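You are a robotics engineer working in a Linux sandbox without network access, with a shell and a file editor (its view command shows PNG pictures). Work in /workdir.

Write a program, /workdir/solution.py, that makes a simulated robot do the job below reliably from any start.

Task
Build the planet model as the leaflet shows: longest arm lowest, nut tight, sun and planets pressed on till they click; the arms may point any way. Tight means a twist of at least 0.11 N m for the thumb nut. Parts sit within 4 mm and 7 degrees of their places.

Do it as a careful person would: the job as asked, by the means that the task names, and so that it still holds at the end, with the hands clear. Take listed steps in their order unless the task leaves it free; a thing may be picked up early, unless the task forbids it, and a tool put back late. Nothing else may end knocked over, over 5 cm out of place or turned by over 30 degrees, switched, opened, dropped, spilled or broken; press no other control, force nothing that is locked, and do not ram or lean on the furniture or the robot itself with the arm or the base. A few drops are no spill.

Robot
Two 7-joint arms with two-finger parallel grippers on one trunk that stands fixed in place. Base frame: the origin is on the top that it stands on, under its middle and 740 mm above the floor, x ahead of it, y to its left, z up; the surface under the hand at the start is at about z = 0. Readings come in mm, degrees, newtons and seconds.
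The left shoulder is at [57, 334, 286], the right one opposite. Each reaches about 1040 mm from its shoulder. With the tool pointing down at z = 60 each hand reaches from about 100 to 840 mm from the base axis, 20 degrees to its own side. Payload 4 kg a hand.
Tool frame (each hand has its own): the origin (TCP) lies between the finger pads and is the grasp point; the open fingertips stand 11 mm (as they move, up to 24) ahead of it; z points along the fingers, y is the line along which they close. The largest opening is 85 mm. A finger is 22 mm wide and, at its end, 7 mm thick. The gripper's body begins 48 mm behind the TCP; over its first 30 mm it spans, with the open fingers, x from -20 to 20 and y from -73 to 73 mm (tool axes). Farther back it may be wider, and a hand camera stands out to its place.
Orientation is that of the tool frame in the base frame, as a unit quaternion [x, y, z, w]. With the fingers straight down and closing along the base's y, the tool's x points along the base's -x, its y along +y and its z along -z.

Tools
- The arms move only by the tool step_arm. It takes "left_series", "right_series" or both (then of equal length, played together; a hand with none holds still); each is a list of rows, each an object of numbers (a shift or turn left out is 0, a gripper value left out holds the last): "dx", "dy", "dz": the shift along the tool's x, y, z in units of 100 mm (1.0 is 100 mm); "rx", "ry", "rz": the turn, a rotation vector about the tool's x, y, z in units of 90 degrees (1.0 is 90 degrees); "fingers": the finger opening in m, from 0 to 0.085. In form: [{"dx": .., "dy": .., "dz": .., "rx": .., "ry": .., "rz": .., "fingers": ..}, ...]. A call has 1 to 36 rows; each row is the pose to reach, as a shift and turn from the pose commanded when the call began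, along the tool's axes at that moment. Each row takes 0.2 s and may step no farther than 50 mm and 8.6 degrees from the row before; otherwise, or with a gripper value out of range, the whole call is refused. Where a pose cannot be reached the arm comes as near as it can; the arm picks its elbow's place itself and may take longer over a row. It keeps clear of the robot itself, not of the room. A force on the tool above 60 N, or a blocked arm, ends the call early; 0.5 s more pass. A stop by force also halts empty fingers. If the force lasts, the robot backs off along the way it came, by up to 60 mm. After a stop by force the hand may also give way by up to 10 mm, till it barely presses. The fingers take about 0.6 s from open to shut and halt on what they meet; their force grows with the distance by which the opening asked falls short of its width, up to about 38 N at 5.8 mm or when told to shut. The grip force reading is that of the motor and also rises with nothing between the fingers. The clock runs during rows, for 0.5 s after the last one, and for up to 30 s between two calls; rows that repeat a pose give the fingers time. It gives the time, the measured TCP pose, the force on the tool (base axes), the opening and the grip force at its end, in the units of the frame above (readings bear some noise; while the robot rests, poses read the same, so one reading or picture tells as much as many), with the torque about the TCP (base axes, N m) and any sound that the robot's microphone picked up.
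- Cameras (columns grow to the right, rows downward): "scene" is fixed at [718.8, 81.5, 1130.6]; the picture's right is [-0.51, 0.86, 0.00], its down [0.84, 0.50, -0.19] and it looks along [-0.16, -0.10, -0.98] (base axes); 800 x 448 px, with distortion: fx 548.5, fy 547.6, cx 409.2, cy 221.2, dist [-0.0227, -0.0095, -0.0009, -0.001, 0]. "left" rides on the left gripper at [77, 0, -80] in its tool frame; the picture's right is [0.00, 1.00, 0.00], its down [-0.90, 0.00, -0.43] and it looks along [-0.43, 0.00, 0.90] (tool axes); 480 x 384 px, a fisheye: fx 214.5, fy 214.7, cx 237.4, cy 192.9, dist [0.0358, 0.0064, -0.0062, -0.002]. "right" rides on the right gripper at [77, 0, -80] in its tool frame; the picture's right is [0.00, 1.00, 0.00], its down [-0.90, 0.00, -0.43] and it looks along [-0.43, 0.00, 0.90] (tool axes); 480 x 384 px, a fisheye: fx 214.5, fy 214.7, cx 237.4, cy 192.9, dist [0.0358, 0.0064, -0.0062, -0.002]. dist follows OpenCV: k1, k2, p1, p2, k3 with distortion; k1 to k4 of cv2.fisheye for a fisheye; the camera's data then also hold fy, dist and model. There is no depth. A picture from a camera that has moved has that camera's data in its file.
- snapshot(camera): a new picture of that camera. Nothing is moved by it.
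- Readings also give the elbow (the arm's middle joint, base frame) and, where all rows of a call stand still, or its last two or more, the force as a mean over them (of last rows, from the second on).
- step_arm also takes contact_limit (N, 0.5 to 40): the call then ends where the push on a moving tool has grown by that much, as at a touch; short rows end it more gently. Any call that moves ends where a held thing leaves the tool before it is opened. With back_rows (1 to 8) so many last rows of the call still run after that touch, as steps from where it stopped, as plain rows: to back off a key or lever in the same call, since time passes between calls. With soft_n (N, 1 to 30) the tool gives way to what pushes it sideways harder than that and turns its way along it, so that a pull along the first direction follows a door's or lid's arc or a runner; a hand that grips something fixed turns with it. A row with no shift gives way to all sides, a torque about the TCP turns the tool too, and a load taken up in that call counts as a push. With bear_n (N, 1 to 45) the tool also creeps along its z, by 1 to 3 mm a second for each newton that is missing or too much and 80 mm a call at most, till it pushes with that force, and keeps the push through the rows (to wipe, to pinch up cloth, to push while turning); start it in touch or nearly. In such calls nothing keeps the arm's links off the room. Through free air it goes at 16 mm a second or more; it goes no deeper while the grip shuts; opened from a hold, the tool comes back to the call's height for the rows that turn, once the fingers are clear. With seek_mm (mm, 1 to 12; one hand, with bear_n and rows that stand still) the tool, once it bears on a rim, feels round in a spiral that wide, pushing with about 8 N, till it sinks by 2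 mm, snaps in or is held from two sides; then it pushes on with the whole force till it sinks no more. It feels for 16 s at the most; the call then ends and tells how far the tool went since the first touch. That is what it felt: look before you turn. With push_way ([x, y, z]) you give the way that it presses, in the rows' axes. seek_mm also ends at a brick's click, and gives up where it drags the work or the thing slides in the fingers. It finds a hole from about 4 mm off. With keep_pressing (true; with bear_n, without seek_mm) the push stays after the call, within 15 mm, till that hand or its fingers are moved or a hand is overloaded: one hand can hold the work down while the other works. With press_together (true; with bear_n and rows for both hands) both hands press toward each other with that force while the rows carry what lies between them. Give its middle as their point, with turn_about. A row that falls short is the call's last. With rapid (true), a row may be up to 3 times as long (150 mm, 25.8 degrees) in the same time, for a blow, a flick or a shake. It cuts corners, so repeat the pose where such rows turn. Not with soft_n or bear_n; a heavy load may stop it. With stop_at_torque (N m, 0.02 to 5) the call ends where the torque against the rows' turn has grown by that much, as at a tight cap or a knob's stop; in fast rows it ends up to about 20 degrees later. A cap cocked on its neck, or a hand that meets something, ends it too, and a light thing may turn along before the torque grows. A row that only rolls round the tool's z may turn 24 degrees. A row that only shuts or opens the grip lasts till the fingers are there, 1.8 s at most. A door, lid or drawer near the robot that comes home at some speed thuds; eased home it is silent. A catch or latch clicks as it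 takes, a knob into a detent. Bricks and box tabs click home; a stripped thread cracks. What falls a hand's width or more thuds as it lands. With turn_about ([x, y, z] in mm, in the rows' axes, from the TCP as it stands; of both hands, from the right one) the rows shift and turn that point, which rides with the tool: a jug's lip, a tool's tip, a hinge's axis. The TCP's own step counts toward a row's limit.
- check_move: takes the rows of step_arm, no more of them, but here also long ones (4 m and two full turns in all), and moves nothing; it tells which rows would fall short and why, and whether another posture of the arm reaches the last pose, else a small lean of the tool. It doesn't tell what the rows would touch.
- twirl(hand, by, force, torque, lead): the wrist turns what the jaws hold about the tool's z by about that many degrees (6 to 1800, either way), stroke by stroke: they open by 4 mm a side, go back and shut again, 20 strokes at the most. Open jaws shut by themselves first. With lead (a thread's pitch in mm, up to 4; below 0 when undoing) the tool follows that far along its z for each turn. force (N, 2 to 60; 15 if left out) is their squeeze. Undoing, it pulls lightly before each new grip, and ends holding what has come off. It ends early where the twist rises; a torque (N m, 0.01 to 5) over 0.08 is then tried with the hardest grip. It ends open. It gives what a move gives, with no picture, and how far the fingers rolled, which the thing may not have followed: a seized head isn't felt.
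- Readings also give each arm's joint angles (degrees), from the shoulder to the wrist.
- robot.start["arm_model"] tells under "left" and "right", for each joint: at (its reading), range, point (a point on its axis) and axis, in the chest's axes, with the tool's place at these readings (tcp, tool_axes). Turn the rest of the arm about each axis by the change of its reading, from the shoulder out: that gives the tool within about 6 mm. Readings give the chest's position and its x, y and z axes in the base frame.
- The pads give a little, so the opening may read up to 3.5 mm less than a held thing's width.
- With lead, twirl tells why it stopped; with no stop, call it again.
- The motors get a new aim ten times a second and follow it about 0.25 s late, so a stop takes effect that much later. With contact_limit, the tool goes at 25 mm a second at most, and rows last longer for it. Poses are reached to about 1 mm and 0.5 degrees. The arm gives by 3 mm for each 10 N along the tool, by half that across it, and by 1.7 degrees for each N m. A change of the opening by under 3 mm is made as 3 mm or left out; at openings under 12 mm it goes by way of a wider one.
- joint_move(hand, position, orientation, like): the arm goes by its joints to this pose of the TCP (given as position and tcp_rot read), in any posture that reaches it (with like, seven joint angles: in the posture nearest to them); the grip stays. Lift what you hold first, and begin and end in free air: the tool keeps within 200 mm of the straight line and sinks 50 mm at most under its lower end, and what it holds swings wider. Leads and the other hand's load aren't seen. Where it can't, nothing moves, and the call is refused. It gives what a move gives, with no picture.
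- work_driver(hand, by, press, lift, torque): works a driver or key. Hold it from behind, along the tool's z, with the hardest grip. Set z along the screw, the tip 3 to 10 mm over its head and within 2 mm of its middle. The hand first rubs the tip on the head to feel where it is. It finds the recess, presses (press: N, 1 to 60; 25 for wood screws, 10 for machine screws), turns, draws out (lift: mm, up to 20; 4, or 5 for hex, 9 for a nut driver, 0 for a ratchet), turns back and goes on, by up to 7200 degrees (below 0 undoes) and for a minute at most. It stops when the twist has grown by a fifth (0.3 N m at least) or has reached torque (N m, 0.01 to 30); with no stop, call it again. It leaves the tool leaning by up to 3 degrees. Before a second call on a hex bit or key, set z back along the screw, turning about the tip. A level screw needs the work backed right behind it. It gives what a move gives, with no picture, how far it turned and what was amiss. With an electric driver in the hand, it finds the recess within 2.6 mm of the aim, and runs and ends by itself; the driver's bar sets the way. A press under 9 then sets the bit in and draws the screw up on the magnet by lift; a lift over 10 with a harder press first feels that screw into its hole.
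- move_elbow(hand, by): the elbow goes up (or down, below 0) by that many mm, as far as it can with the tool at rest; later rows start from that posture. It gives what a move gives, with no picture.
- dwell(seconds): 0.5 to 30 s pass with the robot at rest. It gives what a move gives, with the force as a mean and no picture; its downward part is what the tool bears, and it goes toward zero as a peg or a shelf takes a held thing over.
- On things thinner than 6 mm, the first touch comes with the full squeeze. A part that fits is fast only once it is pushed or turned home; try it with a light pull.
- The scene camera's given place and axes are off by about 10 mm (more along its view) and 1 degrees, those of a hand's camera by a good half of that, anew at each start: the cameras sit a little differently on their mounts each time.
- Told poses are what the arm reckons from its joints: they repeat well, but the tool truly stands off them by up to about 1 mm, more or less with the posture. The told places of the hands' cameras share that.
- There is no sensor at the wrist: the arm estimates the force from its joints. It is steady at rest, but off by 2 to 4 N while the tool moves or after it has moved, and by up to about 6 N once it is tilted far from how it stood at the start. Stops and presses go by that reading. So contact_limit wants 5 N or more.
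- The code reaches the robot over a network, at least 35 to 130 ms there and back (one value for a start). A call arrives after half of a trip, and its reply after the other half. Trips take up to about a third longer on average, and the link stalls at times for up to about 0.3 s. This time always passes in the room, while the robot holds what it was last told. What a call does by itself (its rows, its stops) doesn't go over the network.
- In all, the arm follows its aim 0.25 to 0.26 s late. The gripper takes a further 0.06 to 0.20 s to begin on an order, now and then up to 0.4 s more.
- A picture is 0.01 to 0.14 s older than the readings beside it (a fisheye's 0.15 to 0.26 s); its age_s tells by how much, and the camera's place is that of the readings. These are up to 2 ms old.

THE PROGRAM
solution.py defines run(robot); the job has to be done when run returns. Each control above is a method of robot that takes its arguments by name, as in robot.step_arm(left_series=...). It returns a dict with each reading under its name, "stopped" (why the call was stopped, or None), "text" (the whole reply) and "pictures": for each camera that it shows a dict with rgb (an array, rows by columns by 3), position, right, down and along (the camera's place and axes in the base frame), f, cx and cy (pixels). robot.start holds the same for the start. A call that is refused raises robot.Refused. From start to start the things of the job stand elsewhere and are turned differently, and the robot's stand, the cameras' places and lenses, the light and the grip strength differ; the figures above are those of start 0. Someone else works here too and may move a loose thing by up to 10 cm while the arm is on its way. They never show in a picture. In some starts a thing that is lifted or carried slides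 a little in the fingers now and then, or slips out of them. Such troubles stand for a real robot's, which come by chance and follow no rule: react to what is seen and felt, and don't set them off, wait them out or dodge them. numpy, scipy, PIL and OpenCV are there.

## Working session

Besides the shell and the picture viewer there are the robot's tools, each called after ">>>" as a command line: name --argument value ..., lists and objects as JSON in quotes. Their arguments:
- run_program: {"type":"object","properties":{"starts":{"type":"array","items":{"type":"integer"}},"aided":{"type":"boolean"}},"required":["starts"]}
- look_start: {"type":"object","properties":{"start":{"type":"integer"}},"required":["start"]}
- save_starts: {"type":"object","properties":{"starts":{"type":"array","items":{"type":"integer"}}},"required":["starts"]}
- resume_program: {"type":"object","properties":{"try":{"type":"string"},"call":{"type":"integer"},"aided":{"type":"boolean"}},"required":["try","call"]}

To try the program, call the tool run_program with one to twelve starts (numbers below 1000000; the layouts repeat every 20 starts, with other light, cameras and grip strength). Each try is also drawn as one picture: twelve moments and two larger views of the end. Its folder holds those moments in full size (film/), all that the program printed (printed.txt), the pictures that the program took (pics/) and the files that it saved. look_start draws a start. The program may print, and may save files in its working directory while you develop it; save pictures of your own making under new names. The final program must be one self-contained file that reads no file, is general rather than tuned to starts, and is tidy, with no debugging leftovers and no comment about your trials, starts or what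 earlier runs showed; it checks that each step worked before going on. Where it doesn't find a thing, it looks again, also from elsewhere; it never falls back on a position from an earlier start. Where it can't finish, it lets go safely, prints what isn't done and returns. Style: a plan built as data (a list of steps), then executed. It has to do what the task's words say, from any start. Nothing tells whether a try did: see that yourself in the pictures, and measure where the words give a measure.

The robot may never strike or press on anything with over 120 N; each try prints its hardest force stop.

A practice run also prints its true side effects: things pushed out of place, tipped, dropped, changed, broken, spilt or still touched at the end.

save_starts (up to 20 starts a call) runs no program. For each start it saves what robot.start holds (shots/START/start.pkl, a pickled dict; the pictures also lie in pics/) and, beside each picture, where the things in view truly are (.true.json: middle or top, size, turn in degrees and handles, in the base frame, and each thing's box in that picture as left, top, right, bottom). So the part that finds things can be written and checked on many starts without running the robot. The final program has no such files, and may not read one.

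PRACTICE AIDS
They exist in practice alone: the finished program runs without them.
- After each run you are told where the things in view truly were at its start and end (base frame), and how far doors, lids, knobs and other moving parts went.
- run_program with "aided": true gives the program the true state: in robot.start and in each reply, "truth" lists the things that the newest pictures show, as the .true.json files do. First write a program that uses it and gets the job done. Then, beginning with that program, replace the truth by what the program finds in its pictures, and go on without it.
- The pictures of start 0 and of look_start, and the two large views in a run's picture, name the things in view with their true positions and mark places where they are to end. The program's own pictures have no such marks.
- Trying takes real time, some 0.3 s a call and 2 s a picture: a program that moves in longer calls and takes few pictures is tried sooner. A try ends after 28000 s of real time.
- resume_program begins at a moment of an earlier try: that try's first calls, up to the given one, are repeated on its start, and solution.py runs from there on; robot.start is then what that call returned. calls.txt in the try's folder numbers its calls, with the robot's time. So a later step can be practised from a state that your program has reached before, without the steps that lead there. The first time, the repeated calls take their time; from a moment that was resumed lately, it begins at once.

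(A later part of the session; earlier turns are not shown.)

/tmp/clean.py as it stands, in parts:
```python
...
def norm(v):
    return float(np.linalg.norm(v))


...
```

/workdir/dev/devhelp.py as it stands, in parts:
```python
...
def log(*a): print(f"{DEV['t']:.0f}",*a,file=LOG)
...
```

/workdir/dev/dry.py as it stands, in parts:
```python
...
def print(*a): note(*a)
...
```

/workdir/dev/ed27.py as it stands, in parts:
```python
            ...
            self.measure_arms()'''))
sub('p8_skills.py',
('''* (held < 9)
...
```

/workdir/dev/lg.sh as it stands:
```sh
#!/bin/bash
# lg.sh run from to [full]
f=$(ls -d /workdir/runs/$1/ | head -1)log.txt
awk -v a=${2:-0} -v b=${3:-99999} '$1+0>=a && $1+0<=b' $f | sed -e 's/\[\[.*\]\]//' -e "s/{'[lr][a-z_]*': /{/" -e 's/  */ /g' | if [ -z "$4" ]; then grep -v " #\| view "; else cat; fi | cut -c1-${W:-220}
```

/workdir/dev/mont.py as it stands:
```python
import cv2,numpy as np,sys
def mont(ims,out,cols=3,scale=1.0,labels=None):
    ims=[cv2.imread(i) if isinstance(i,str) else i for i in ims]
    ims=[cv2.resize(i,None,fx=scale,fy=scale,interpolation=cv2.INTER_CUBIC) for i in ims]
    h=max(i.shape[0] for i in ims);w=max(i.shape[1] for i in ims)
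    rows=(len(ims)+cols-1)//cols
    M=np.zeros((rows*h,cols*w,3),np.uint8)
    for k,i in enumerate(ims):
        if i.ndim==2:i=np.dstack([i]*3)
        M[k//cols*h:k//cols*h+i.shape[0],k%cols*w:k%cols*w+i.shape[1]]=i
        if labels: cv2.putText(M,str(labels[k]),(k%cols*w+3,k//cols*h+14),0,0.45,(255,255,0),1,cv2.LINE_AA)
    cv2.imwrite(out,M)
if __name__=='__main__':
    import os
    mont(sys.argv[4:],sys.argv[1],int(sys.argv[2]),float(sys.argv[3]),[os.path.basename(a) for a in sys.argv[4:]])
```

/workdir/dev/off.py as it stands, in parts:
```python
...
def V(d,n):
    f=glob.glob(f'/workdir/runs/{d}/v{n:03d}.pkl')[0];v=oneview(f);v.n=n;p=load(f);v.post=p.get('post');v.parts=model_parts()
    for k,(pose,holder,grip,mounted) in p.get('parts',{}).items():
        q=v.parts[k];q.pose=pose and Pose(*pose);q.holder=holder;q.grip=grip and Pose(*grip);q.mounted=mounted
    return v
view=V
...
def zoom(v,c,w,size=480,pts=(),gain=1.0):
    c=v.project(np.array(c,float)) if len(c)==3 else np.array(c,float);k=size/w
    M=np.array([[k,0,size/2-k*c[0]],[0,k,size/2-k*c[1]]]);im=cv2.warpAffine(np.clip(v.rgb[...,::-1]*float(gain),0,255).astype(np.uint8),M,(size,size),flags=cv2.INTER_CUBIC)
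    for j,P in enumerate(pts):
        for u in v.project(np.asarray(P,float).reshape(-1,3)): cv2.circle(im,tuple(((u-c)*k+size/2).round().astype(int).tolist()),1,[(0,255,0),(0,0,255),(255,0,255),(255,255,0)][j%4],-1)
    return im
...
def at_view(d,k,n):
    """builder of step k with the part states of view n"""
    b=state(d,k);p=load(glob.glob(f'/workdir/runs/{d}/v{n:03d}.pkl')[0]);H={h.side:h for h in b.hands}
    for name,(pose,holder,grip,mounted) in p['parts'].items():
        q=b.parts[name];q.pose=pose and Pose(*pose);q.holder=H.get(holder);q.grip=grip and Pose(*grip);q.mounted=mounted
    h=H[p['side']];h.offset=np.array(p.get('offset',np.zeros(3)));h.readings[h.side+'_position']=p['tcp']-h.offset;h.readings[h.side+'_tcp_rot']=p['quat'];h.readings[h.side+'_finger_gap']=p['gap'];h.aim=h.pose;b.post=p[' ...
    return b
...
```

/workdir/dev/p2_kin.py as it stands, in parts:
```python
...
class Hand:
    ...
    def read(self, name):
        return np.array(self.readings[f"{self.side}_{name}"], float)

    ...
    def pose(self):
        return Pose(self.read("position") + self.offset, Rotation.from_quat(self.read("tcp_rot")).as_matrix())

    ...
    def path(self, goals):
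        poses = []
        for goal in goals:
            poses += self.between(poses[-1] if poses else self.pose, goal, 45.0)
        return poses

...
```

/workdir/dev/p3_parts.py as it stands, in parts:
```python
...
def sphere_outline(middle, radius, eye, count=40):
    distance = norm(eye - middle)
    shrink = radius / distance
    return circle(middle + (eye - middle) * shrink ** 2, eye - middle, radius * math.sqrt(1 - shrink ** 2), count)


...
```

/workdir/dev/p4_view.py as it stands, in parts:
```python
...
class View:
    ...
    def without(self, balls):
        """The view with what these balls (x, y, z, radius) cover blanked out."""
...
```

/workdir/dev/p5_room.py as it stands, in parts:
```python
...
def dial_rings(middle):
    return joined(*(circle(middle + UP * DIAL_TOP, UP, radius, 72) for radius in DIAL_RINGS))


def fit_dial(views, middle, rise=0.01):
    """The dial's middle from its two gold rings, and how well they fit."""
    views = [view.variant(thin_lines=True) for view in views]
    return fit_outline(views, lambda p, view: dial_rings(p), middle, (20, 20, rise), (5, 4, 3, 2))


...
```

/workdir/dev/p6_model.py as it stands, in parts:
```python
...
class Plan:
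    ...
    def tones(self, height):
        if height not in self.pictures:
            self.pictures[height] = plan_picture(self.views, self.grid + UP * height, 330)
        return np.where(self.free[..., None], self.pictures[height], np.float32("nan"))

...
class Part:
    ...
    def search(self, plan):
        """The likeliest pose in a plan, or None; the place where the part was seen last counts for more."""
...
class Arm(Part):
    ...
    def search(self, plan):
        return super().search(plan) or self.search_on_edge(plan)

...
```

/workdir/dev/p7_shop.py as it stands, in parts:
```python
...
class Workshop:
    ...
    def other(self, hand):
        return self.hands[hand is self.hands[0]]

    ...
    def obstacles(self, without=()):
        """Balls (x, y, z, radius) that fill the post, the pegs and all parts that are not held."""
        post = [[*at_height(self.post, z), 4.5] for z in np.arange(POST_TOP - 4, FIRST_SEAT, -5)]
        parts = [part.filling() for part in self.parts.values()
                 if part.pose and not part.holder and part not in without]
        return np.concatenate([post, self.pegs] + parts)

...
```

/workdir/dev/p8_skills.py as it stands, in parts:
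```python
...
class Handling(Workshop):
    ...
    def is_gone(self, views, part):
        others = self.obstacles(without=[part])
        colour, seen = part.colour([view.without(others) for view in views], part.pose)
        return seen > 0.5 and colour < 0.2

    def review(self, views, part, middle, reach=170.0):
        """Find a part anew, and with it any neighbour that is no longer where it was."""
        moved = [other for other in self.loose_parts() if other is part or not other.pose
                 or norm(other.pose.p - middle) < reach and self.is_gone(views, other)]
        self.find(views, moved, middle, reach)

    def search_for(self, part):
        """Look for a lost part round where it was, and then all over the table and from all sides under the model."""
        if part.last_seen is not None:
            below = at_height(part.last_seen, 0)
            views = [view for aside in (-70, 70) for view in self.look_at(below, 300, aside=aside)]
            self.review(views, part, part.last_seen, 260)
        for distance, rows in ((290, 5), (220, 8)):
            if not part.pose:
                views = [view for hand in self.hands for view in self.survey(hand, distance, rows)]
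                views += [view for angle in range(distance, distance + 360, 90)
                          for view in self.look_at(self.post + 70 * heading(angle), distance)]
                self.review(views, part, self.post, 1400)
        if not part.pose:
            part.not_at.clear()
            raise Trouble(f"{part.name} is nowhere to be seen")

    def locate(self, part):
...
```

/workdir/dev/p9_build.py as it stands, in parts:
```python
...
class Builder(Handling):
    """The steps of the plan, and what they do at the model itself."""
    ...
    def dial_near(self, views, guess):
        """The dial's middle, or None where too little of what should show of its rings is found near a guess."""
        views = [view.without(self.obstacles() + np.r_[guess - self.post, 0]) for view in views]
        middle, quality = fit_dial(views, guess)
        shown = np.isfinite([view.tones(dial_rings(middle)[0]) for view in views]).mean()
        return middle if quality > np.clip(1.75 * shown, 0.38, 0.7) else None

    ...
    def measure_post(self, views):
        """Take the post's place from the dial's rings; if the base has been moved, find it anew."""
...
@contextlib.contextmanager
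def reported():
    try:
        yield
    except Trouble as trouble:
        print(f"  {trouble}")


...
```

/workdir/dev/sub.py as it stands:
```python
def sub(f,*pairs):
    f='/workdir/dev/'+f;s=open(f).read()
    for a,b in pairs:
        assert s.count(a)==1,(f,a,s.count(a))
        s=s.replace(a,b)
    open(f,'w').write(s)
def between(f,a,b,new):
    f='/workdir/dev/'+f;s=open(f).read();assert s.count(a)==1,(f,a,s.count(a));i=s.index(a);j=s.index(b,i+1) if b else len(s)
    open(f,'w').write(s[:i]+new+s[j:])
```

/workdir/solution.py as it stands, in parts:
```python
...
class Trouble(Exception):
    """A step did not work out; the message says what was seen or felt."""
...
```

```bash
cd /workdir/dev; ./lg.sh 045_start172 300 400 | cut -c1-200 | head -40; echo; ./lg.sh 045_start176 440 520 f| cut -c1-200 | head -60; echo;  ./lg.sh 045_start173 955 1010 f| cut -c1-200 | head -50
```

```text
301 keys {'the right tool went since the first touch': '[0.5, -0.5, -1.9]'}
302 = thread_on Uranus arm <[479.7 80.6 41.6] tilt0@0 x@-108> -> None (0.4s)
306 > confirm Uranus arm
307 = shows_at Uranus arm [v43] <[479.5 79.3 41.6] tilt0@0 x@-108> -> True (0.0s)
307 = confirm Uranus arm right -> None (0.0s)
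307 PRINT done: put the Uranus arm on the post
307 STEP 2 put the Saturn arm on the post after call 200
307 = is_on Saturn arm -> False (0.0s)
307 > pick Saturn arm
307 > locate Saturn arm
307 = choose_grasp Saturn arm -> [19.19 right <[ 494.1 -208.7 34.1] tilt179@112 x@-90> 12.00] (0.1s)
321 search Saturn arm scores 0.72 q 0.75 <[ 494. -277.8 13.3] tilt0@-31 x@90>
321 = locate Saturn arm -> [v44 v45] <[ 494. -277.8 13.3] tilt0@-31 x@90> (0.8s)
321 = choose_grasp Saturn arm -> [13.30 right <[ 494.4 -207.9 34. ] tilt180@149 x@-90> 12.00] (0.1s)
329 = pick Saturn arm -> None <[69.9 0.5 21.2] tilt180@-64 x@-180>12.0 (1.0s)
330 = fit_in_hand Saturn arm v47 -> 0.73 <[70.3 -0.2 21.6] tilt177@3 x@180> (0.0s)
330 = best_goal Saturn arm -> <[479.5 79.3 50.8] tilt0@0 x@-144> (0.1s)
330 > thread_on Saturn arm
340 = fit_in_hand Saturn arm v48 -> 0.71 <[70. 0.1 21.3] tilt179@161 x@-180> (0.0s)
340 PRINT the dial's rings are not to be seen
344 = is_on Saturn arm -> False (0.0s)
345 = fit_in_hand Saturn arm v49 -> 0.79 <[70. 0.1 21.2] tilt178@167 x@-180> (0.0s)
345 = best_goal Saturn arm -> <[479.5 79.3 50.8] tilt0@0 x@168> (0.1s)
345 > thread_on Saturn arm
350 = fit_in_hand Saturn arm v50 -> 0.73 <[70.2 0.1 21.3] tilt179@127 x@-180> (0.0s)
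350 = measure_post [v50] -> 0.13 [479.54 79.41 0. ] (0.0s)
357 keys {'stopped in row 25 (right hand)': 'the force on the tool changed by as much as was asked; the c'}
357 = thread_on Saturn arm <[479.5 79.3 50.8] tilt0@0 x@168> -> None (0.1s)
360 > confirm Saturn arm
361 = shows_at Saturn arm [v51] <[479.5 79.4 50.8] tilt0@0 x@168> -> True (0.0s)
361 = confirm Saturn arm right -> None (0.0s)
361 PRINT done: put the Saturn arm on the post
361 STEP 3 put the Jupiter arm on the post after call 244
361 = is_on Jupiter arm -> False (0.0s)
361 > pick Jupiter arm
361 > locate Jupiter arm
361 = choose_grasp Jupiter arm -> [16.87 right <[ 612.9 -224.7 45.1] tilt164@180 x@23> 12.00] (0.1s)
369 search Jupiter arm scores 0.57 q 0.87 <[ 656. -204. 11.6] tilt16@-0 x@-157>
369 = locate Jupiter arm -> [v52 v53] <[ 656. -204. 11.6] tilt16@-0 x@-157> (1.1s)
369 = choose_grasp Jupiter arm -> [8.99 right <[ 619.8 -221.9 43.3] tilt164@180 x@23> 12.00] (0.1s)

440 #296 l move_ {'by': 200} p=[ 357.8 -270.8 141.52] F=[1.4 1.6 1.2] gap=85.1 ['left hand out of reach, approached as far as the arm can: row 1'] [62 59 -3 41 3 80 70] dr6 wall169
441 #297 l step_ {3} p=[ 250.7 -334.8 87.52] F=[1. 1.6 0.2] gap=85.1 [] [72 66 -6 35 6 79 76] dr11 wall123
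442 view 56
444 #300 l step_ {3} p=[ 255.7 -336.1 87.82] F=[ 0.2 1.4 -0.8] gap=85.1 [] [73 66 -3 34 3 79 56] dr5 wall121
445 #301 l step_ {3} p=[ 258.8 -338. 88.82] F=[ 0.8 -0.2 -2.1] gap=85.1 [] [73 67 0 33 0 80 35] dr1 wall118
447 #302 l step_ {3} p=[ 262.5 -338.4 87.52] F=[ 0.5 -0.4 -1. ] gap=85.1 [] [74 67 3 32 -3 81 15] dr5 wall117
448 #303 l step_ {2} p=[ 264.4 -339.6 87.62] F=[-1.8 0.9 -1.8] gap=85.1 [] [74 68 5 31 -5 81 1] dr8 wall116
449 view 57
449 search Mars arm scores 0.76 q 0.78 <[ 231.4 -400.6 6. ] tilt1@-141 x@127>
449 = locate Mars arm -> [v56 v57] <[ 231.4 -400.6 6. ] tilt1@-141 x@127> (1.2s)
449 = choose_grasp Mars arm -> [77.80 left <[ 232.1 -392.6 25.9] tilt157@-96 x@82> 50.00] (0.3s)
451 #306 l step_ {3} p=[ 258.2 -350.2 81.92] F=[1.4 2.3 0.1] gap=65.9 [] [ 74 66 7 36 -9 76 -18] dr12 wall112
452 #307 l step_ {3} p=[ 251.9 -357.7 76.72] F=[-0.4 1.1 0.7] gap=65.9 [] [ 75 64 9 42 -13 69 -36] dr18 wall119
453 #308 l step_ {3} p=[ 245.5 -364.7 73.72] F=[-0.1 1.4 0.3] gap=65.9 [] [ 77 63 13 46 -19 65 -54] dr29 wall126
455 #309 l step_ {3} p=[ 239.4 -369.2 69.62] F=[ 0.2 2.6 -0.4] gap=65.9 [] [ 78 61 15 52 -24 58 -71] dr37 wall137
456 #310 l move_ {'by': 200} p=[ 239.9 -369.6 69.92] F=[-0.5 2.4 -0.7] gap=65.9 ['left hand out of reach, approached as far as the arm can: row 1'] [ 78 61 15 52 -24 58 -71] dr37 wall137
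457 #311 l step_ {3} p=[ 236.4 -373.4 69.02] F=[ 1.1 0.5 -0.8] gap=65.9 [] [ 80 60 18 56 -30 54 -88] dr46 wall144
458 #312 l move_ {'by': 200} p=[ 236.8 -373.4 69.12] F=[1.2 0.3 0.1] gap=65.9 ['left hand out of reach, approached as far as the arm can: row 1'] [ 74 60 4 56 -15 52 -96] dr10 wall149
459 #313 l step_ {3} p=[ 233.7 -375. 67.22] F=[-0.9 -1.7 0.3] gap=65.9 [] [ 76 58 8 60 -21 46 -113] dr20 wall158
461 #314 l step_ {3} p=[ 233.9 -375.5 66.82] F=[-1. 0.6 3.5] gap=65.9 [] [ 77 56 11 66 -28 41 -129] dr31 wall167
462 #315 l step_ {1} p=[ 234. -374.9 67.62] F=[-1.7 0.4 -0.3] gap=65.9 [] [ 78 56 12 68 -30 39 -134] dr33 wall171
463 view 58
464 #318 l step_ {1} p=[ 232.6 -384.1 46.22] F=[0.8 0.7 0.3] gap=65.9 [] [ 78 59 11 66 -31 38 -134] dr32 wall154
466 #319 l step_ {6, 'contact': 7} p=[ 232. -392.8 25.32] F=[-1.1 1.2 1.4] gap=65.9 [] [ 78 62 11 64 -31 37 -134] dr32 wall136
466 #320 l step_ {1} p=[ 232. -392.8 25.32] F=[-0.9 1.2 1.4] gap=65.9 [] [ 78 61 11 64 -31 37 -134] dr32 wall136
468 keys {'stopped in row 1 (left hand)': 'the held thing left the tool; the commanded pose is now the '}
468 #321 l step_ {1} p=[ 235. -395.6 35.52] F=[ 0.1 -0.3 1.7] gap=0.0 ['stopped in row 1 (left hand): the held thing left the tool; the commanded pose is now the measured o'] [ 78 61 12 63 -31 38 -135
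470 #322 l step_ {1} p=[ 234.5 -395.6 35.32] F=[0.5 0.6 0.5] gap=66.3 [] [ 78 61 12 63 -31 38 -135] dr33 wall139
470 #323 l step_ {1} p=[ 233.5 -375.4 67.42] F=[-1.5 1. 1.1] gap=66.3 [] [ 78 56 12 68 -30 38 -134] dr34 wall171
470 PRINT the fingers shut to 0 mm instead of holding Mars arm
473 #325 l step_ {3} p=[ 232.9 -375.2 176.82] F=[-0.8 0. -1. ] gap=66.3 [] [ 80 49 16 62 -27 52 -140] dr39 wall213
475 = is_on Mars arm -> False (0.0s)
475 > pick Mars arm
475 > locate Mars arm
475 = choose_grasp Mars arm -> [78.15 right <[ 239. -397.5 25.5] tilt156@-158 x@22> 50.00] (0.4s)
476 #327 l move_ {'by': 200} p=[ 233. -375.3 176.32] F=[-1.1 0.1 0.3] gap=66.3 ['left hand out of reach, approached as far as the arm can: row 1'] [ 80 49 16 62 -27 52 -140] dr40 wall213
480 #328 l step_ {14} p=[555.9 67.1 326.02] F=[-0.4 0.8 -0.4] gap=66.3 [] [ 34 27 16 70 -14 73 -74] dr30 wall311
485 #329 l step_ {16} p=[337.7 490. 439.42] F=[ 0.3 1. -1.4] gap=66.3 [] [-5 0 26 82 0 98 1] dr2 wall357
488 #330 r step_ {5} p=[ 369.2 -494.5 332.61] F=[ 1. -0.2 1.9] gap=85.1 [] [-16 6 14 96 -1 79 38] dr9 wall216
489 #331 r step_ {5} p=[ 367.8 -479.1 227.01] F=[ 2.7 -0.6 0.8] gap=85.1 [] [-18 10 9 111 -2 59 74] dr10 wall229
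491 #332 r step_ {5} p=[ 337.5 -452.6 139.81] F=[-0.3 -1.2 2.1] gap=85.1 [] [-22 14 2 127 -1 39 107] dr3 wall235
492 #333 r step_ {4} p=[ 295.8 -426. 87.61] F=[2.3 0.2 2.6] gap=85.1 [] [-27 18 -6 138 5 23 130] dr10 wall236
493 view 59
495 #336 r step_ {5} p=[ 292.5 -431.4 92.01] F=[ 1.9 -1.6 1.7] gap=85.1 [] [-20 17 4 139 -3 24 101] dr7 wall247
497 #337 r step_ {5} p=[ 287.4 -435.9 97.71] F=[ 2.4 -1.7 0.6] gap=85.1 [] [-12 16 16 139 -10 26 73] dr28 wall260
498 #338 r step_ {4} p=[ 284.1 -438.9 101.81] F=[ 2.5 -0.6 1.2] gap=85.1 [] [ -6 16 25 139 -14 27 49] dr40 wall268
499 #339 r move_ {'by': 200} p=[ 284. -438.9 101.71] F=[ 2.4 -0.5 1.1] gap=85.1 ['right hand out of reach, approached as far as the arm can: row 1'] [ -6 16 25 139 -14 27 49] dr40 wall268
501 #340 r step_ {4} p=[ 279.6 -443.2 104.91] F=[ 1.1 -1.2 2.3] gap=85.1 [] [ 0 15 33 140 -18 29 24] dr53 wall276
502 #341 r move_ {'by': 200} p=[ 279.5 -443.3 104.81] F=[ 1.1 -1.2 2.4] gap=85.1 ['right hand out of reach, approached as far as the arm can: row 1'] [ 0 15 33 140 -18 29 24] dr53 wall276
503 #342 r step_ {3} p=[ 277.1 -446.3 108.91] F=[ 0.8 -0.1 2. ] gap=85.1 [] [ 6 16 42 140 -21 30 6] dr65 wall285
504 #343 r move_ {'by': 200} p=[ 277.1 -446.3 108.81] F=[ 0.8 -0.1 2.1] gap=85.1 ['right hand out of reach, approached as far as the arm can: row 1'] [ 6 16 42 140 -21 30 7] dr65 wall285
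505 #344 r step_ {3} p=[ 273.7 -448.1 111.21] F=[ 1.3 -1.8 2.4] gap=85.1 [] [ 10 16 48 140 -23 32 -12] dr76 wall293
507 #345 r move_ {'by': 200} p=[ 274. -448.2 111.21] F=[ 2.7 0.4 -0.2] gap=85.1 ['right hand out of reach, approached as far as the arm can: row 1'] [ -4 13 30 139 -14 30 -24] dr42 wall261
508 #346 r step_ {4} p=[ 270.1 -451.2 115.61] F=[1.6 1.3 1.4] gap=85.1 [] [ 2 13 38 140 -16 31 -51] dr54 wall269
509 #347 r move_ {'by': 200} p=[ 270.2 -451.4 115.51] F=[1.7 1.2 1.4] gap=85.1 ['right hand out of reach, approached as far as the arm can: row 1'] [ 2 13 38 140 -16 31 -51] dr53 wall269
510 #348 r step_ {3} p=[ 265.2 -453.6 117.91] F=[ 2.5 -0.1 2.4] gap=85.1 [] [ 6 13 45 140 -18 32 -69] dr61 wall273
511 #349 r move_ {'by': 200} p=[ 265.3 -453.6 117.81] F=[ 2.5 -0.2 2.4] gap=85.1 ['right hand out of reach, approached as far as the arm can: row 1'] [ 6 13 44 140 -18 32 -69] dr61 wall273
512 #350 r step_ {3} p=[ 264.2 -455.7 120.91] F=[ 2.8 -0.5 1. ] gap=85.1 [] [ 11 14 51 140 -20 33 -88] dr71 wall282
514 #351 r move_ {'by': 200} p=[ 263.9 -456.5 120.81] F=[1.9 0.2 2.3] gap=85.1 ['right hand out of reach, approached as far as the arm can: row 1'] [ -20 11 15 139 -6 31 -106] dr17 wall229
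516 #352 r step_ {5} p=[ 257.7 -459.2 125.61] F=[ 1.3 -0.7 2.4] gap=85.1 [] [ -13 9 24 139 -7 32 -140] dr25 wall233

958 #567 r step_ {22} p=[281.4 151.3 93.88] F=[-1.3 0.2 -1.4] gap=85.2 [] [ 60 43 -8 86 6 52 -40] dr23 wall246
959 view 113
960 #570 r step_ {3} p=[295.7 172. 94.08] F=[-0.1 0.8 -1.2] gap=85.2 [] [ 63 45 -2 80 1 55 -58] dr5 wall233
962 #571 r step_ {3} p=[308.1 191.6 94.08] F=[ 0.5 -0.1 0.4] gap=85.2 [] [ 66 48 4 74 -4 59 -77] dr11 wall219
964 #572 r step_ {3} p=[321.9 209.5 94.48] F=[ 0. 0.4 -0.9] gap=85.2 [] [ 68 50 10 68 -9 62 -96] dr27 wall203
965 #573 r step_ {3} p=[335.3 225.4 94.58] F=[0.5 0.6 0. ] gap=85.2 [] [ 70 53 15 62 -14 66 -116] dr41 wall185
966 #574 r move_ {'by': 200} p=[335. 225.3 94.28] F=[-0.2 0.8 -0.8] gap=85.2 ['right hand out of reach, approached as far as the arm can: row 1'] [ 70 53 15 63 -14 66 -115] dr40 wall185
967 #575 r step_ {3} p=[347.8 241.1 93.58] F=[-1.2 0.4 -0.1] gap=85.2 [] [ 72 56 20 57 -18 69 -136] dr51 wall166
968 #576 r move_ {'by': 200} p=[348.5 240.6 93.68] F=[-1. 0.8 -0.9] gap=85.2 ['right hand out of reach, approached as far as the arm can: row 1'] [ 68 56 11 57 -10 68 -140] dr28 wall171
969 #577 r step_ {3} p=[358.6 253.6 92.88] F=[-0.4 -0.5 -0.6] gap=85.2 [] [ 69 59 16 51 -15 72 -160] dr38 wall152
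970 view 114
970 search Earth scores 0.89 0.24 0.21 q 0.93 <[298.9 219.5 13.5] tilt0@100 x@0>
970 = find_socket Earth [v113 v114] -> None (0.0s)
970 = locate Earth -> [v113 v114] <[298.9 219.5 13.5] tilt0@0 x@0> (0.7s)
970 = choose_grasp Earth -> [12.94 right <[298.9 219.5 29.9] tilt180@0 x@-15> 18.60] (0.3s)
972 #580 r move_ {'by': 200} p=[358.8 253.3 93.08] F=[-0.4 -0.9 -0.7] gap=85.2 ['right hand out of reach, approached as far as the arm can: row 1'] [ 69 59 16 51 -15 72 -160] dr38 wall153
973 #581 r step_ {3} p=[344.5 247. 88.68] F=[ 0.8 0.4 -0.4] gap=34.4 [] [ 68 57 12 56 -11 68 -140] dr29 wall166
974 #582 r step_ {3} p=[329.2 239.1 84.18] F=[-0.5 1.8 0. ] gap=34.4 [] [ 68 55 7 60 -6 65 -121] dr18 wall177
976 #583 r step_ {3} p=[314.3 230. 79.28] F=[-1.2 0.7 0.1] gap=34.4 [] [ 66 53 2 65 -2 62 -102] dr5 wall188
977 #584 r step_ {3} p=[299. 219.6 75.08] F=[-0.3 0.2 -0.9] gap=34.4 [] [ 64 52 -5 69 5 59 -84] dr15 wall196
978 view 115
979 #587 r step_ {1} p=[299.1 219.3 51.38] F=[-2.3 -0.6 -0.5] gap=34.4 [] [ 64 54 -5 70 5 56 -84] dr14 wall185
981 #588 r step_ {6, 'contact': 7} p=[298.7 219.9 29.58] F=[ 0.3 0.1 -0.5] gap=34.4 [] [ 64 56 -5 71 5 54 -85] dr14 wall174
982 #589 r step_ {1} p=[298.7 219.9 29.98] F=[ 0.3 0.2 -0.3] gap=34.4 [] [ 64 56 -5 71 5 54 -85] dr14 wall174
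983 #590 r step_ {1} p=[298.7 220. 29.98] F=[ 0.4 0.1 -0.3] gap=0.0 [] [ 64 56 -5 71 5 54 -85] dr14 wall174
984 #591 r step_ {1} p=[298.7 220. 29.88] F=[ 0.4 0.2 -0.2] gap=34.8 [] [ 64 56 -5 71 5 54 -85] dr14 wall174
985 #592 r step_ {2} p=[298. 219.7 75.18] F=[ 0.4 -0.8 -0.6] gap=34.8 [] [ 64 52 -5 69 4 59 -84] dr13 wall196
985 PRINT the fingers shut to 0 mm instead of holding Earth
990 #595 r step_ {3} p=[297.5 219.8 183.78] F=[-0.4 0.2 0.1] gap=34.8 [] [ 64 45 -5 61 3 74 -84] dr11 wall232
990 = is_on Earth -> False (0.0s)
990 > pick Earth
990 > locate Earth
990 = choose_grasp Earth -> [10.88 right <[298.6 219.7 28.5] tilt180@0 x@15> 18.60] (0.0s)
992 #596 r step_ {5} p=[264.8 159.1 94.28] F=[-0.6 0.9 -0.2] gap=85.2 [] [ 60 43 -11 86 10 52 -60] dr34 wall245
993 view 116
995 #599 r step_ {3} p=[277.7 229.4 95.18] F=[-0.2 0.9 -1.2] gap=85.2 [] [ 66 51 -5 68 4 62 -79] dr14 wall204
996 #600 r step_ {3} p=[281.5 286.9 94.68] F=[ 0. -0.3 -0.6] gap=85.2 [] [ 70 58 1 50 -1 71 -100] dr2 wall155
997 view 117
997 search Earth scores 0.92 0.23 q 0.84 <[305.5 153.5 10.5] tilt0@-60 x@-0>
997 = choose_grasp Earth -> [10.02 right <[305.5 153.5 26.9] tilt180@0 x@-30> 18.60] (0.0s)
999 #603 r step_ {3} p=[286.9 199.6 95.18] F=[-0.9 0.9 -0.3] gap=85.2 [] [ 64 48 -6 75 5 58 -78] dr17 wall221
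1001 #604 r step_ {3} p=[271.7 93.6 92.38] F=[-0.8 0.3 -0.2] gap=85.2 [] [ 55 38 -12 98 10 46 -57] dr35 wall271
1002 view 118
1003 #607 r move_ {'by': 200} p=[271.8 93.6 92.58] F=[-0.8 0.3 -0.2] gap=85.2 ['right hand out of reach, approached as far as the arm can: row 1'] [ 55 37 -12 98 10 46 -57] dr35 wall271
1005 #608 r step_ {4} p=[286.4 180.6 93.38] F=[ 0. -0.5 -1.1] gap=85.2 [] [ 64 46 -3 79 3 56 -83] dr10 wall231
1006 #609 r step_ {2} p=[288.9 220.1 92.98] F=[-0.8 0.2 -1. ] gap=85.2 [] [ 68 50 1 70 -1 61 -97] dr2 wall207
1008 view 119
1008 search Earth scores 0.94 0.21 0.20 q 0.91 <[305.9 153.7 11.1] tilt0@106 x@0>
1008 = find_socket Earth [v118 v119] -> None (0.0s)
1008 = locate Earth -> [v118 v119] <[305.9 153.7 11.1] tilt0@0 x@0> (0.9s)
```

```bash
cd /workdir/dev; cat off.py; cat /tmp/mq2.py; grep -c measure_post ../runs/045_start172/log.txt
```

```text
# offline harness
import pickle,json,glob,sys,os,time
import numpy as np;sys.path.insert(0,"/workdir/dev")
for f in sorted(glob.glob('/workdir/dev/p[0-9]*_*.py')): exec(compile(open(f).read(),f,'exec'))
from mont import mont
MAT=np.array([4.55,-0.07,0.02])
class FH:
    def __init__(s,side): s.side=side;s.mount_error=np.zeros(6);s.mat_tone=MAT;s.tool_from_camera=None;s.offset=np.zeros(3);s.aim=Pose([0,0,0])
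def mkview(h,pic,p,q,gap):
    h.offset=np.array(pic.get("offset",np.zeros(3)));h.pose=Pose(p-h.offset,Rotation.from_quat(q).as_matrix());h.gap=gap;return View(h,pic)
def startviews(s):
    S=pickle.load(open(f'/workdir/shots/{s}/start.pkl','rb'))
    return [mkview(FH(x),S['pictures'][x],S[x+'_position'],S[x+'_tcp_rot'],85) for x in('left','right')],json.load(open(f'/workdir/shots/{s}/pics/000_scene.true.json'))['things']
def untone(t):
    t=np.nan_to_num(t+MAT,nan=0);g=t[...,0]-(t[...,1]+t[...,2])/3
    return np.clip(np.exp(np.stack([g+t[...,2],g,g+t[...,1]],-1))-6,0,255).astype(np.uint8)
def roompic(room,views,step=2.5):
    grid=plan_grid(room.bench,(-500,-750),(350,750),step,4);im=untone(plan_picture(views,grid)).copy()
    px=lambda P:tuple(((room.bench.to_local(P)[[1,0]]+[750,500])/step).round().astype(int).tolist())
    B=room.bench.to_world
    cv2.rectangle(im,px(B(-room.board)),px(B(room.board)),(0,255,0));cv2.rectangle(im,px(B([*room.table[0],0])),px(B([*room.table[1],0])),(255,0,0))
    cv2.line(im,px(room.leaflet.to_world([0,-215,0])),px(room.leaflet.to_world([0,215,0])),(0,0,255))
    return im,px
def load(f):
    p=pickle.load(open(f,'rb'))
    if isinstance(p,dict) and 'rgb' in p and np.ndim(p['rgb'])<3: p['rgb']=cv2.imdecode(p['rgb'],1)
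    return p
def state(d,k):
    class U(pickle.Unpickler):
        def persistent_load(s,n): return globals()[n]
    b=U(open(glob.glob(f'/workdir/runs/{d}/state{k}.pkl')[0],'rb')).load()
    for h in b.hands: h.offset=getattr(h,'offset',np.zeros(3))
    return b
def V(d,n):
    f=glob.glob(f'/workdir/runs/{d}/v{n:03d}.pkl')[0];v=oneview(f);v.n=n;p=load(f);v.post=p.get('post');v.parts=model_parts()
    for k,(pose,holder,grip,mounted) in p.get('parts',{}).items():
        q=v.parts[k];q.pose=pose and Pose(*pose);q.holder=holder;q.grip=grip and Pose(*grip);q.mounted=mounted
    return v
view=V
def runviews(d,tags=None,final=True):
    d=glob.glob(f'/workdir/runs/{d}')[0];H={x:FH(x) for x in('left','right')};V=[]
    for f in sorted(glob.glob(d+'/v*.pkl')):
        p=load(f);h=H[p['side']];h.mount_error=p['mount'];h.mat_tone=p['mat']
        if tags and not any(p['tag'].startswith(t) for t in tags): continue
        v=mkview(h,p,p['tcp'],p['quat'],p['gap']);v.tag=p['tag'];v.truth=p['truth'];v.n=int(f[-7:-4]);v.gap=p['gap'];V.append(v)
    return V,H
def oneview(f,mount=None,side='left'):
    p=load(f);h=FH(p.get('side',side));h.mount_error=np.array(p['mount'] if mount is None else mount);h.mat_tone=p.get('mat',MAT)
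    v=mkview(h,p,p['tcp'],p['quat'],p['gap']);v.tag=p.get('tag');v.truth=p['truth'];v.gap=p['gap'];return v
def zoom(v,c,w,size=480,pts=(),gain=1.0):
    c=v.project(np.array(c,float)) if len(c)==3 else np.array(c,float);k=size/w
    M=np.array([[k,0,size/2-k*c[0]],[0,k,size/2-k*c[1]]]);im=cv2.warpAffine(np.clip(v.rgb[...,::-1]*float(gain),0,255).astype(np.uint8),M,(size,size),flags=cv2.INTER_CUBIC)
    for j,P in enumerate(pts):
        for u in v.project(np.asarray(P,float).reshape(-1,3)): cv2.circle(im,tuple(((u-c)*k+size/2).round().astype(int).tolist()),1,[(0,255,0),(0,0,255),(255,0,255),(255,255,0)][j%4],-1)
    return im
XR=np.array([2.54,-5.43,-13.13,0.25,0.28,-0.1]);XL=np.array([-1.46,4.22,9.54,0.73,-0.41,-0.86])
def rundir(s): return os.path.basename(sorted(glob.glob(f'/workdir/runs/02[012]_start{s}'))[0])
def truths(V):
    T={}
    for v in V:
        for t in v.truth or []:
            n=t['name']
            if 'arm' in n: n='arm%d'%round(t['size'][0]) if 'size' in t else n
            T[n]=t
    return T
np.set_printoptions(suppress=True,linewidth=200)
def layout(s):
    C=load('/workdir/dev/cals.pkl');V,H=runviews(rundir(s))
    for x in H: H[x].mount_error=C[s,x][0]
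    post=(C[s,'left'][1]+C[s,'right'][1])/2;f=f'/tmp/room{s}.pkl'
    room=Room.__new__(Room);vars(room).update(load(f)[0])
    return V,room,post,truths(V)
ARMLEN={236:'Neptune',212:'Uranus',181:'Saturn',147:'Jupiter',123:'Mars',104:'Earth',85:'Venus',67:'Mercury'}
def truepos(T):
    out={}
    for k,t in T.items():
        c=np.array(t['centre'])
        if k.startswith('arm'):
            L=int(k[3:]);p=c-(L/2-25)*heading(t['yaw']);p[2]=c[2]-t['size'][2]/2;out[ARMLEN[L]+' arm']=(p,t['yaw'],t['tilt'])
        elif 'ball' in k: out[k.split()[1].capitalize()]=(c,t['yaw'],t['tilt'])
        elif 'collar' in k: out['collar']=(c,t['yaw'],t['tilt'])
        else: out[k]=(c,t['yaw'],t['tilt'])
    return out

def dialballs(post):
    g=[(x,y,DIAL_TOP-6,8) for x in range(-80,81,8) for y in range(-80,81,8) if x*x+y*y<80**2]+[(0,0,z,5) for z in range(28,141,4)]
    return np.array(g,float)+[*post,0]

def at_view(d,k,n):
    """builder of step k with the part states of view n"""
    b=state(d,k);p=load(glob.glob(f'/workdir/runs/{d}/v{n:03d}.pkl')[0]);H={h.side:h for h in b.hands}
    for name,(pose,holder,grip,mounted) in p['parts'].items():
        q=b.parts[name];q.pose=pose and Pose(*pose);q.holder=H.get(holder);q.grip=grip and Pose(*grip);q.mounted=mounted
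    h=H[p['side']];h.offset=np.array(p.get('offset',np.zeros(3)));h.readings[h.side+'_position']=p['tcp']-h.offset;h.readings[h.side+'_tcp_rot']=p['quat'];h.readings[h.side+'_finger_gap']=p['gap'];h.aim=h.pose;b.post=p['post']
    return b
def why(b,hand,pose):
    q=hand.links.solve(pose)
    if q is None: return 'noIK'
    L=hand.links.middle_line(q)
    return 'q%s slack%.0f wall%.0f low%.0f other%.0f'%(q.round(),hand.links.slack(q)-3,b.room.wall_distance(L[:-4]).min()-75,L[:-4,2].min()-90,np.linalg.norm(L[:,None]-b.resting[b.other(hand)][1],axis=-1).min()-180)
exec(open('/workdir/dev/off.py').read())
import re
rng=np.random.default_rng(0);out=[]
for d in sorted(glob.glob('/workdir/runs/'+sys.argv[1])):
    d=os.path.basename(d);k=0
    for l in open(f'/workdir/runs/{d}/log.txt'):
        m=re.search(r'STEP (\d+)',l)
        if m:k=int(m[1])
        m=re.search(r'= measure_post\s+\[([v\d ]+)\]',l)
        if not m: continue
        ns=[int(x[1:]) for x in m[1].split()];rec=[]
        for dist in (0,rng.uniform(4,30),rng.uniform(30,100)):
            b=at_view(d,k,ns[-1]);views=[V(d,n) for n in ns]
            for v in views: v.hand2=v.hand
            b.held_by=lambda h:[p for p in b.parts.values() if p.holder and p.holder.side==h.side]
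            true=b.post.copy();sh=dist*heading(rng.uniform(0,360));b.post=b.post+sh
            for p in b.parts.values():
                if p.mounted:p.pose=p.pose.shifted(sh)
            t=time.time()
            try: b.measure_post(views);e=norm(b.post-true)
            except Trouble: e=-1
            rec.append((dist,e,time.time()-t))
        out.append((k,rec))
        if any(e>3 for _,e,_ in rec) or rec[0][1]<0: print(d,k,ns,np.round(rec,1).tolist())
for lo,hi in((0,7),(8,10),(11,19)):
    R=np.array([r for k,r in out if lo<=k<=hi]);print(lo,hi,len(R),'notfound',(R[...,1]<0).mean(0).round(2),'wrong',(R[...,1]>3).mean(0).round(2),'t',R[...,2].max(0).round(1))
22
```

```bash
cd /workdir/dev; cat > /tmp/mq3.py <<'EOF'
exec(open('/workdir/dev/off.py').read())
import re
out=[];last=[]
def hook(self, views, guess):
    vs = [view.without(self.obstacles() + np.r_[guess - self.post, 0]) for view in views]
    middle, quality = fit_dial(vs, guess)
    shown = np.isfinite([view.tones(dial_rings(middle)[0]) for view in vs]).mean()
    last.append((quality,shown,np.clip(1.75*shown,.38,.7),norm((middle-self.post)[:2])))
    return middle
Builder.dial_near=hook
for d in sorted(glob.glob('/workdir/runs/'+sys.argv[1])):
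    d=os.path.basename(d);k=0;lastv=None
    for l in open(f'/workdir/runs/{d}/log.txt'):
        m=re.search(r'STEP (\d+)',l)
        if m:k=int(m[1])
        m=re.search(r'view (\d+)',l)
        if m:lastv=int(m[1])
        m=re.search(r'= measure_post\s+\[([v\d ]+)\]',l)
        if "rings are not" in l: ns=[lastv]
        elif m: ns=[int(x[1:]) for x in m[1].split()]
        else: continue
        b=at_view(d,k,ns[-1]);views=[V(d,n) for n in ns]
        b.held_by=lambda h:[p for p in b.parts.values() if p.holder and p.holder.side==h.side]
        last.clear();b.measure_post(views);out.append((d[-3:],k,ns,*np.round(last[0],2)))
out.sort(key=lambda e:e[3]-e[5])
print(len(out))
for e in out[:25]: print(*e)
EOF
python3 /tmp/mq3.py '045_*'; python3 - <<'EOF'
exec(open('/workdir/dev/off.py').read())
v=V('045_start172',48);b=at_view('045_start172',2,48)
cv2.imwrite('/tmp/m.png',np.hstack([zoom(v,[240,192],400,800),zoom(v,[240,192],400,800,pts=[dial_rings(b.post)[0]])]))
EOF
```

```text
210
172 2 [48] 0.71 0.67 0.7 0.17
178 18 [248, 249, 250] 0.41 0.19 0.38 3.02
175 18 [182, 183, 184] 0.44 0.21 0.38 0.74
173 18 [185, 186, 187] 0.46 0.2 0.38 0.22
170 17 [169, 170, 171] 0.53 0.25 0.43 0.35
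173 17 [176, 177, 178] 0.54 0.25 0.44 0.18
172 17 [158, 159, 160] 0.5 0.22 0.39 1.21
175 17 [173, 174, 175] 0.58 0.27 0.47 0.96
178 17 [237, 238, 239] 0.56 0.25 0.45 0.24
179 17 [156, 157, 158] 0.53 0.24 0.42 0.29
176 17 [179, 180, 181] 0.5 0.22 0.38 0.25
171 16 [149, 150, 151] 0.71 0.33 0.57 0.83
177 17 [159, 160, 161] 0.65 0.29 0.51 0.76
176 5 [69] 0.85 0.6 0.7 0.79
174 17 [189, 190, 191] 0.65 0.28 0.49 0.21
175 10 [102, 103] 0.86 0.69 0.7 0.38
170 16 [160, 161, 162] 0.78 0.35 0.61 0.41
173 16 [167, 168, 169] 0.77 0.34 0.6 0.03
174 16 [180, 181, 182] 0.83 0.37 0.65 0.14
170 5 [66] 0.88 0.58 0.7 1.19
170 9 [90] 0.88 0.53 0.7 0.22
171 5 [70] 0.88 0.53 0.7 1.02
172 5 [68] 0.88 0.56 0.7 1.32
176 16 [168, 169, 170] 0.76 0.33 0.58 0.96
179 16 [145, 146, 147] 0.87 0.4 0.69 0.29
```

View /tmp/m.png

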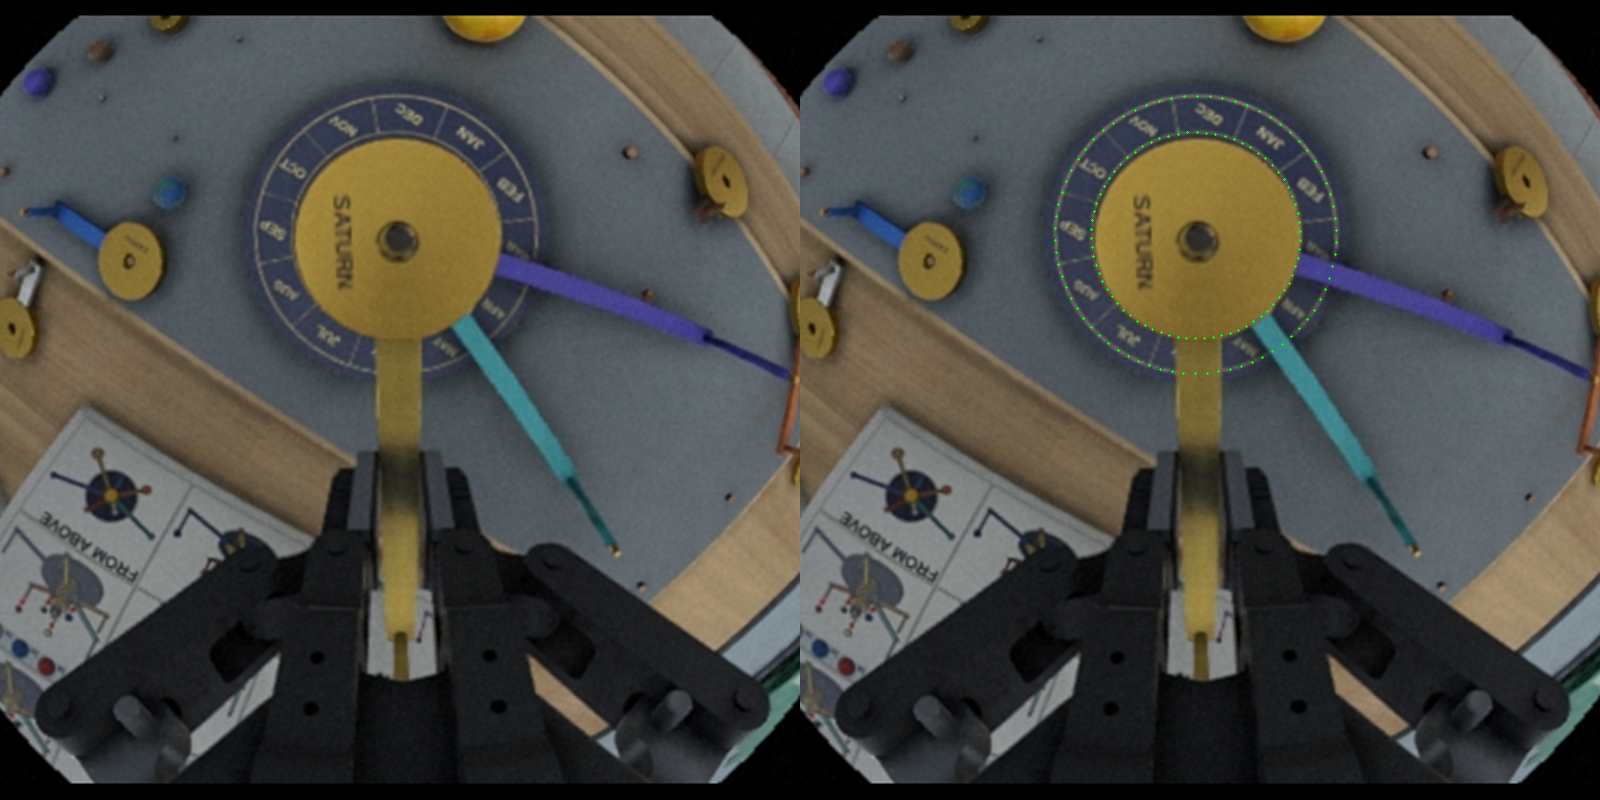

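```bash
cd /workdir/dev; sed -i 's/np.clip(1.75 \* shown, 0.38, 0.7)/np.clip(1.75 * shown, 0.38, 0.62)/' p9_build.py; (OMP_NUM_THREADS=1 timeout 550 python3 /tmp/mq2.py '045_*' > /tmp/a.txt 2>&1 &); OMP_NUM_THREADS=1 timeout 550 python3 /tmp/mq2.py '044_*1[46][0-9]' > /tmp/b.txt 2>&1; sleep 10; cat /tmp/a.txt /tmp/b.txt
```

```text
045_start178 4 [66] [[0.0, 0.1, 0.0], [4.1, 0.1, 0.0], [76.6, 76.9, 0.0]]
045_start178 18 [248, 249, 250] [[0.0, 3.0, 0.1], [11.2, 3.0, 0.5], [79.4, 3.0, 0.4]]
0 7 81 notfound [0. 0. 0.] wrong [0.   0.   0.01] t [0.  0.1 0.1]
8 10 40 notfound [0. 0. 0.] wrong [0. 0. 0.] t [0.  0.1 0.1]
11 19 88 notfound [0. 0. 0.] wrong [0.01 0.01 0.01] t [0.1 0.5 0.4]
0 7 90 notfound [0. 0. 0.] wrong [0. 0. 0.] t [0.  0.1 0.1]
8 10 44 notfound [0. 0. 0.] wrong [0. 0. 0.] t [0.  0.1 0.2]
11 19 103 notfound [0. 0. 0.] wrong [0. 0. 0.] t [0.1 0.2 0.4]
```

```bash
cd /workdir/dev; cat > ed29.py <<'EOF'
from sub import *
sub('p9_build.py',
('0.38, 0.62)','0.38, 0.66)'),
('''def reported():
    try:
        yield
    except Trouble as trouble:
''','''def reported():
    """Print what went wrong and go on; a ValueError comes of a measurement that had nothing to go by."""
    try:
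        yield
    except (Trouble, ValueError) as trouble:
'''))
sub('p8_skills.py',
('''                 or norm(other.pose.p - middle) < reach and self.is_gone(views, other)]''',
 '''                 or views and norm(other.pose.p - middle) < reach and self.is_gone(views, other)]'''))
EOF
python3 ed29.py; grep -n "view 1[01][0-9]\|view 15[0-4]" ../runs/045_start178/log.txt | tr '\n' ' '; python3 - <<'EOF'
exec(open('/workdir/dev/off.py').read())
d='045_start178'
b=at_view(d,11,112);p=b.parts['Mercury'];b.review([],p,np.array([308.,65,7]));print('empty review ok',p.pose)
P=np.array([307.5,65.3,7])
mont([zoom(V(d,n),P,70,400,pts=[sphere_outline(P,7.3,V(d,n).eye,16)[0]],gain=1.3) for n in (109,110,111,112,150,151,152,153)],'/tmp/m.png',4)
EOF
```

```text
693:721      view 100 707:748      view 101 719:760      view 102 733:959      view 103 735:961      view 104 747:972      view 105 749:974      view 106 755:977      view 107 771:996      view 108 777:1007      view 109 794:1029      view 110 796:1032      view 111 804:1041      view 112 807:1046      view 113 812:1050      view 114 814:1053      view 115 818:1056      view 116 820:1059      view 117 822:1062      view 118 824:1066      view 119 946:1287      view 150 948:1290      view 151 954:1297      view 152 958:1303      view 153 964:1306      view 154 empty review ok None
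```

View /tmp/m.png

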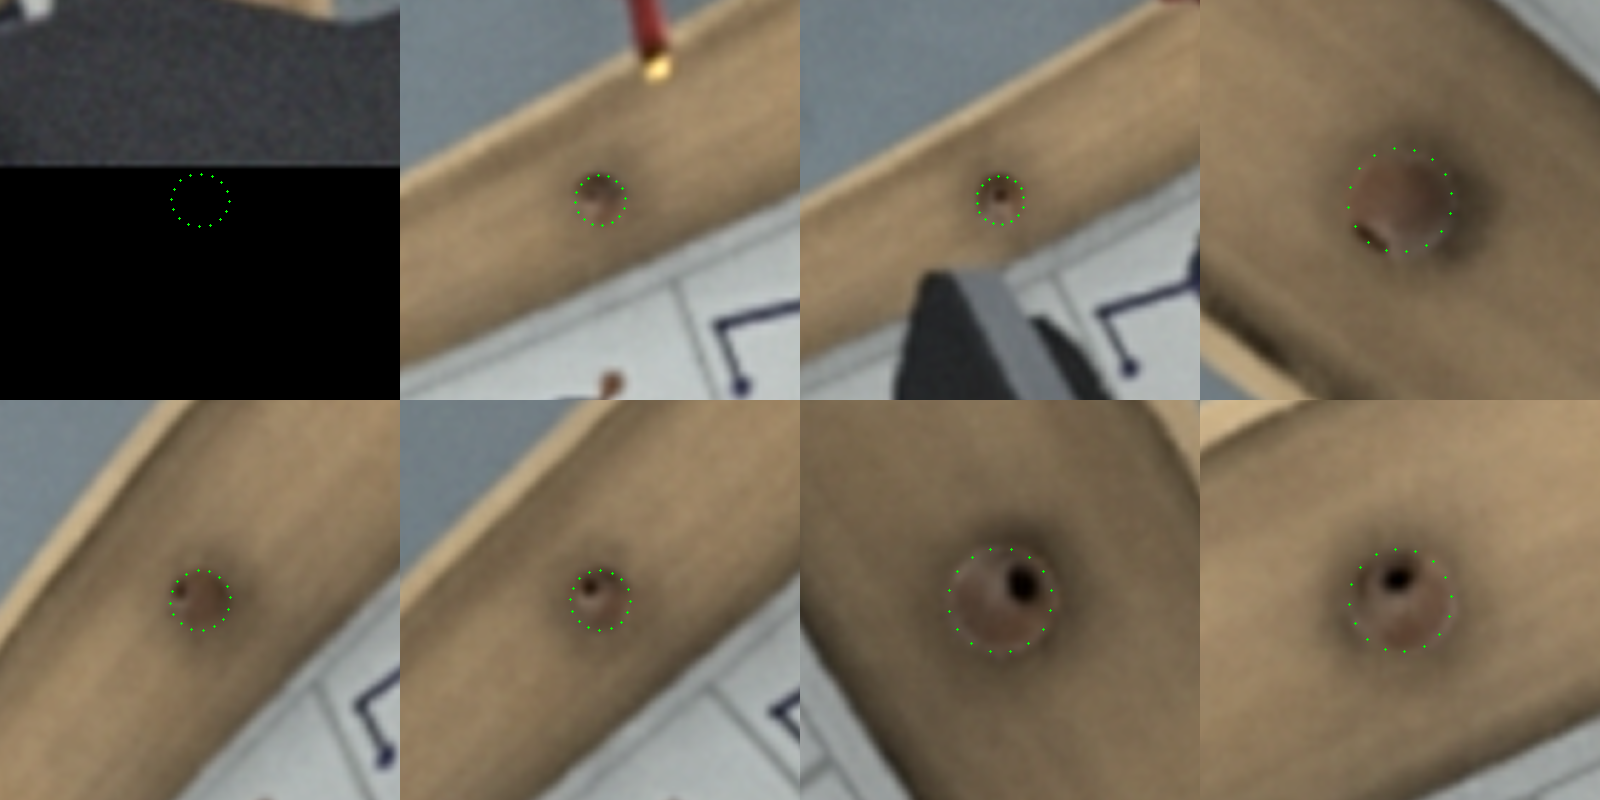

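```bash
cd /workdir/dev; cat > ed30.py <<'EOF'
from sub import *
sub('p8_skills.py',
('''            part.not_at.clear()
            raise Trouble(f"{part.name} is nowhere to be seen")
''','''            part.not_at, part.least_sure = [], 0.85 * part.least_sure  # the next search also follows fainter signs
            raise Trouble(f"{part.name} is nowhere to be seen")
'''))
EOF
python3 ed30.py; awk 'length>120' p[0-9]*_*.py; cat p[0-9]*_*.py > ../solution.py; cp ../solution.py old/solution_046_clean.py; cd ..; python3 -c "
import solution; print(len(solution.PLAN)); [print(s[0]) for s in solution.PLAN]"; python3 -m pyflakes solution.py 2>&1 | head; grep -n "open(\|pickle\|truth\|devhelp\|dbg" solution.py; wc solution.py; cd dev; OMP_NUM_THREADS=1 timeout 300 python3 dry.py 0 12
```

```text
21
find the base and the parts
put the Neptune arm on the post
put the Uranus arm on the post
put the Saturn arm on the post
put the Jupiter arm on the post
put the Mars arm on the post
put the Earth arm on the post
put the Venus arm on the post
put the Mercury arm on the post
put the collar on the post
put the nut on the post
tighten the nut
press Mercury on
press Venus on
press Earth on
press Mars on
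press Jupiter on
press Saturn on
press Uranus on
press Neptune on
press the sun on
python3.13: No module named pyflakes
  2272  13758 117615 solution.py
0 OK t1464 cpu34 {} j6=16(stock) miss=0(end) wall=87(Earth) arms=131(Uranus)
12 OK t1377 cpu33 {} j6=11(Uranus arm) miss=0(end) wall=70(Venus arm) arms=129(Neptune)
```

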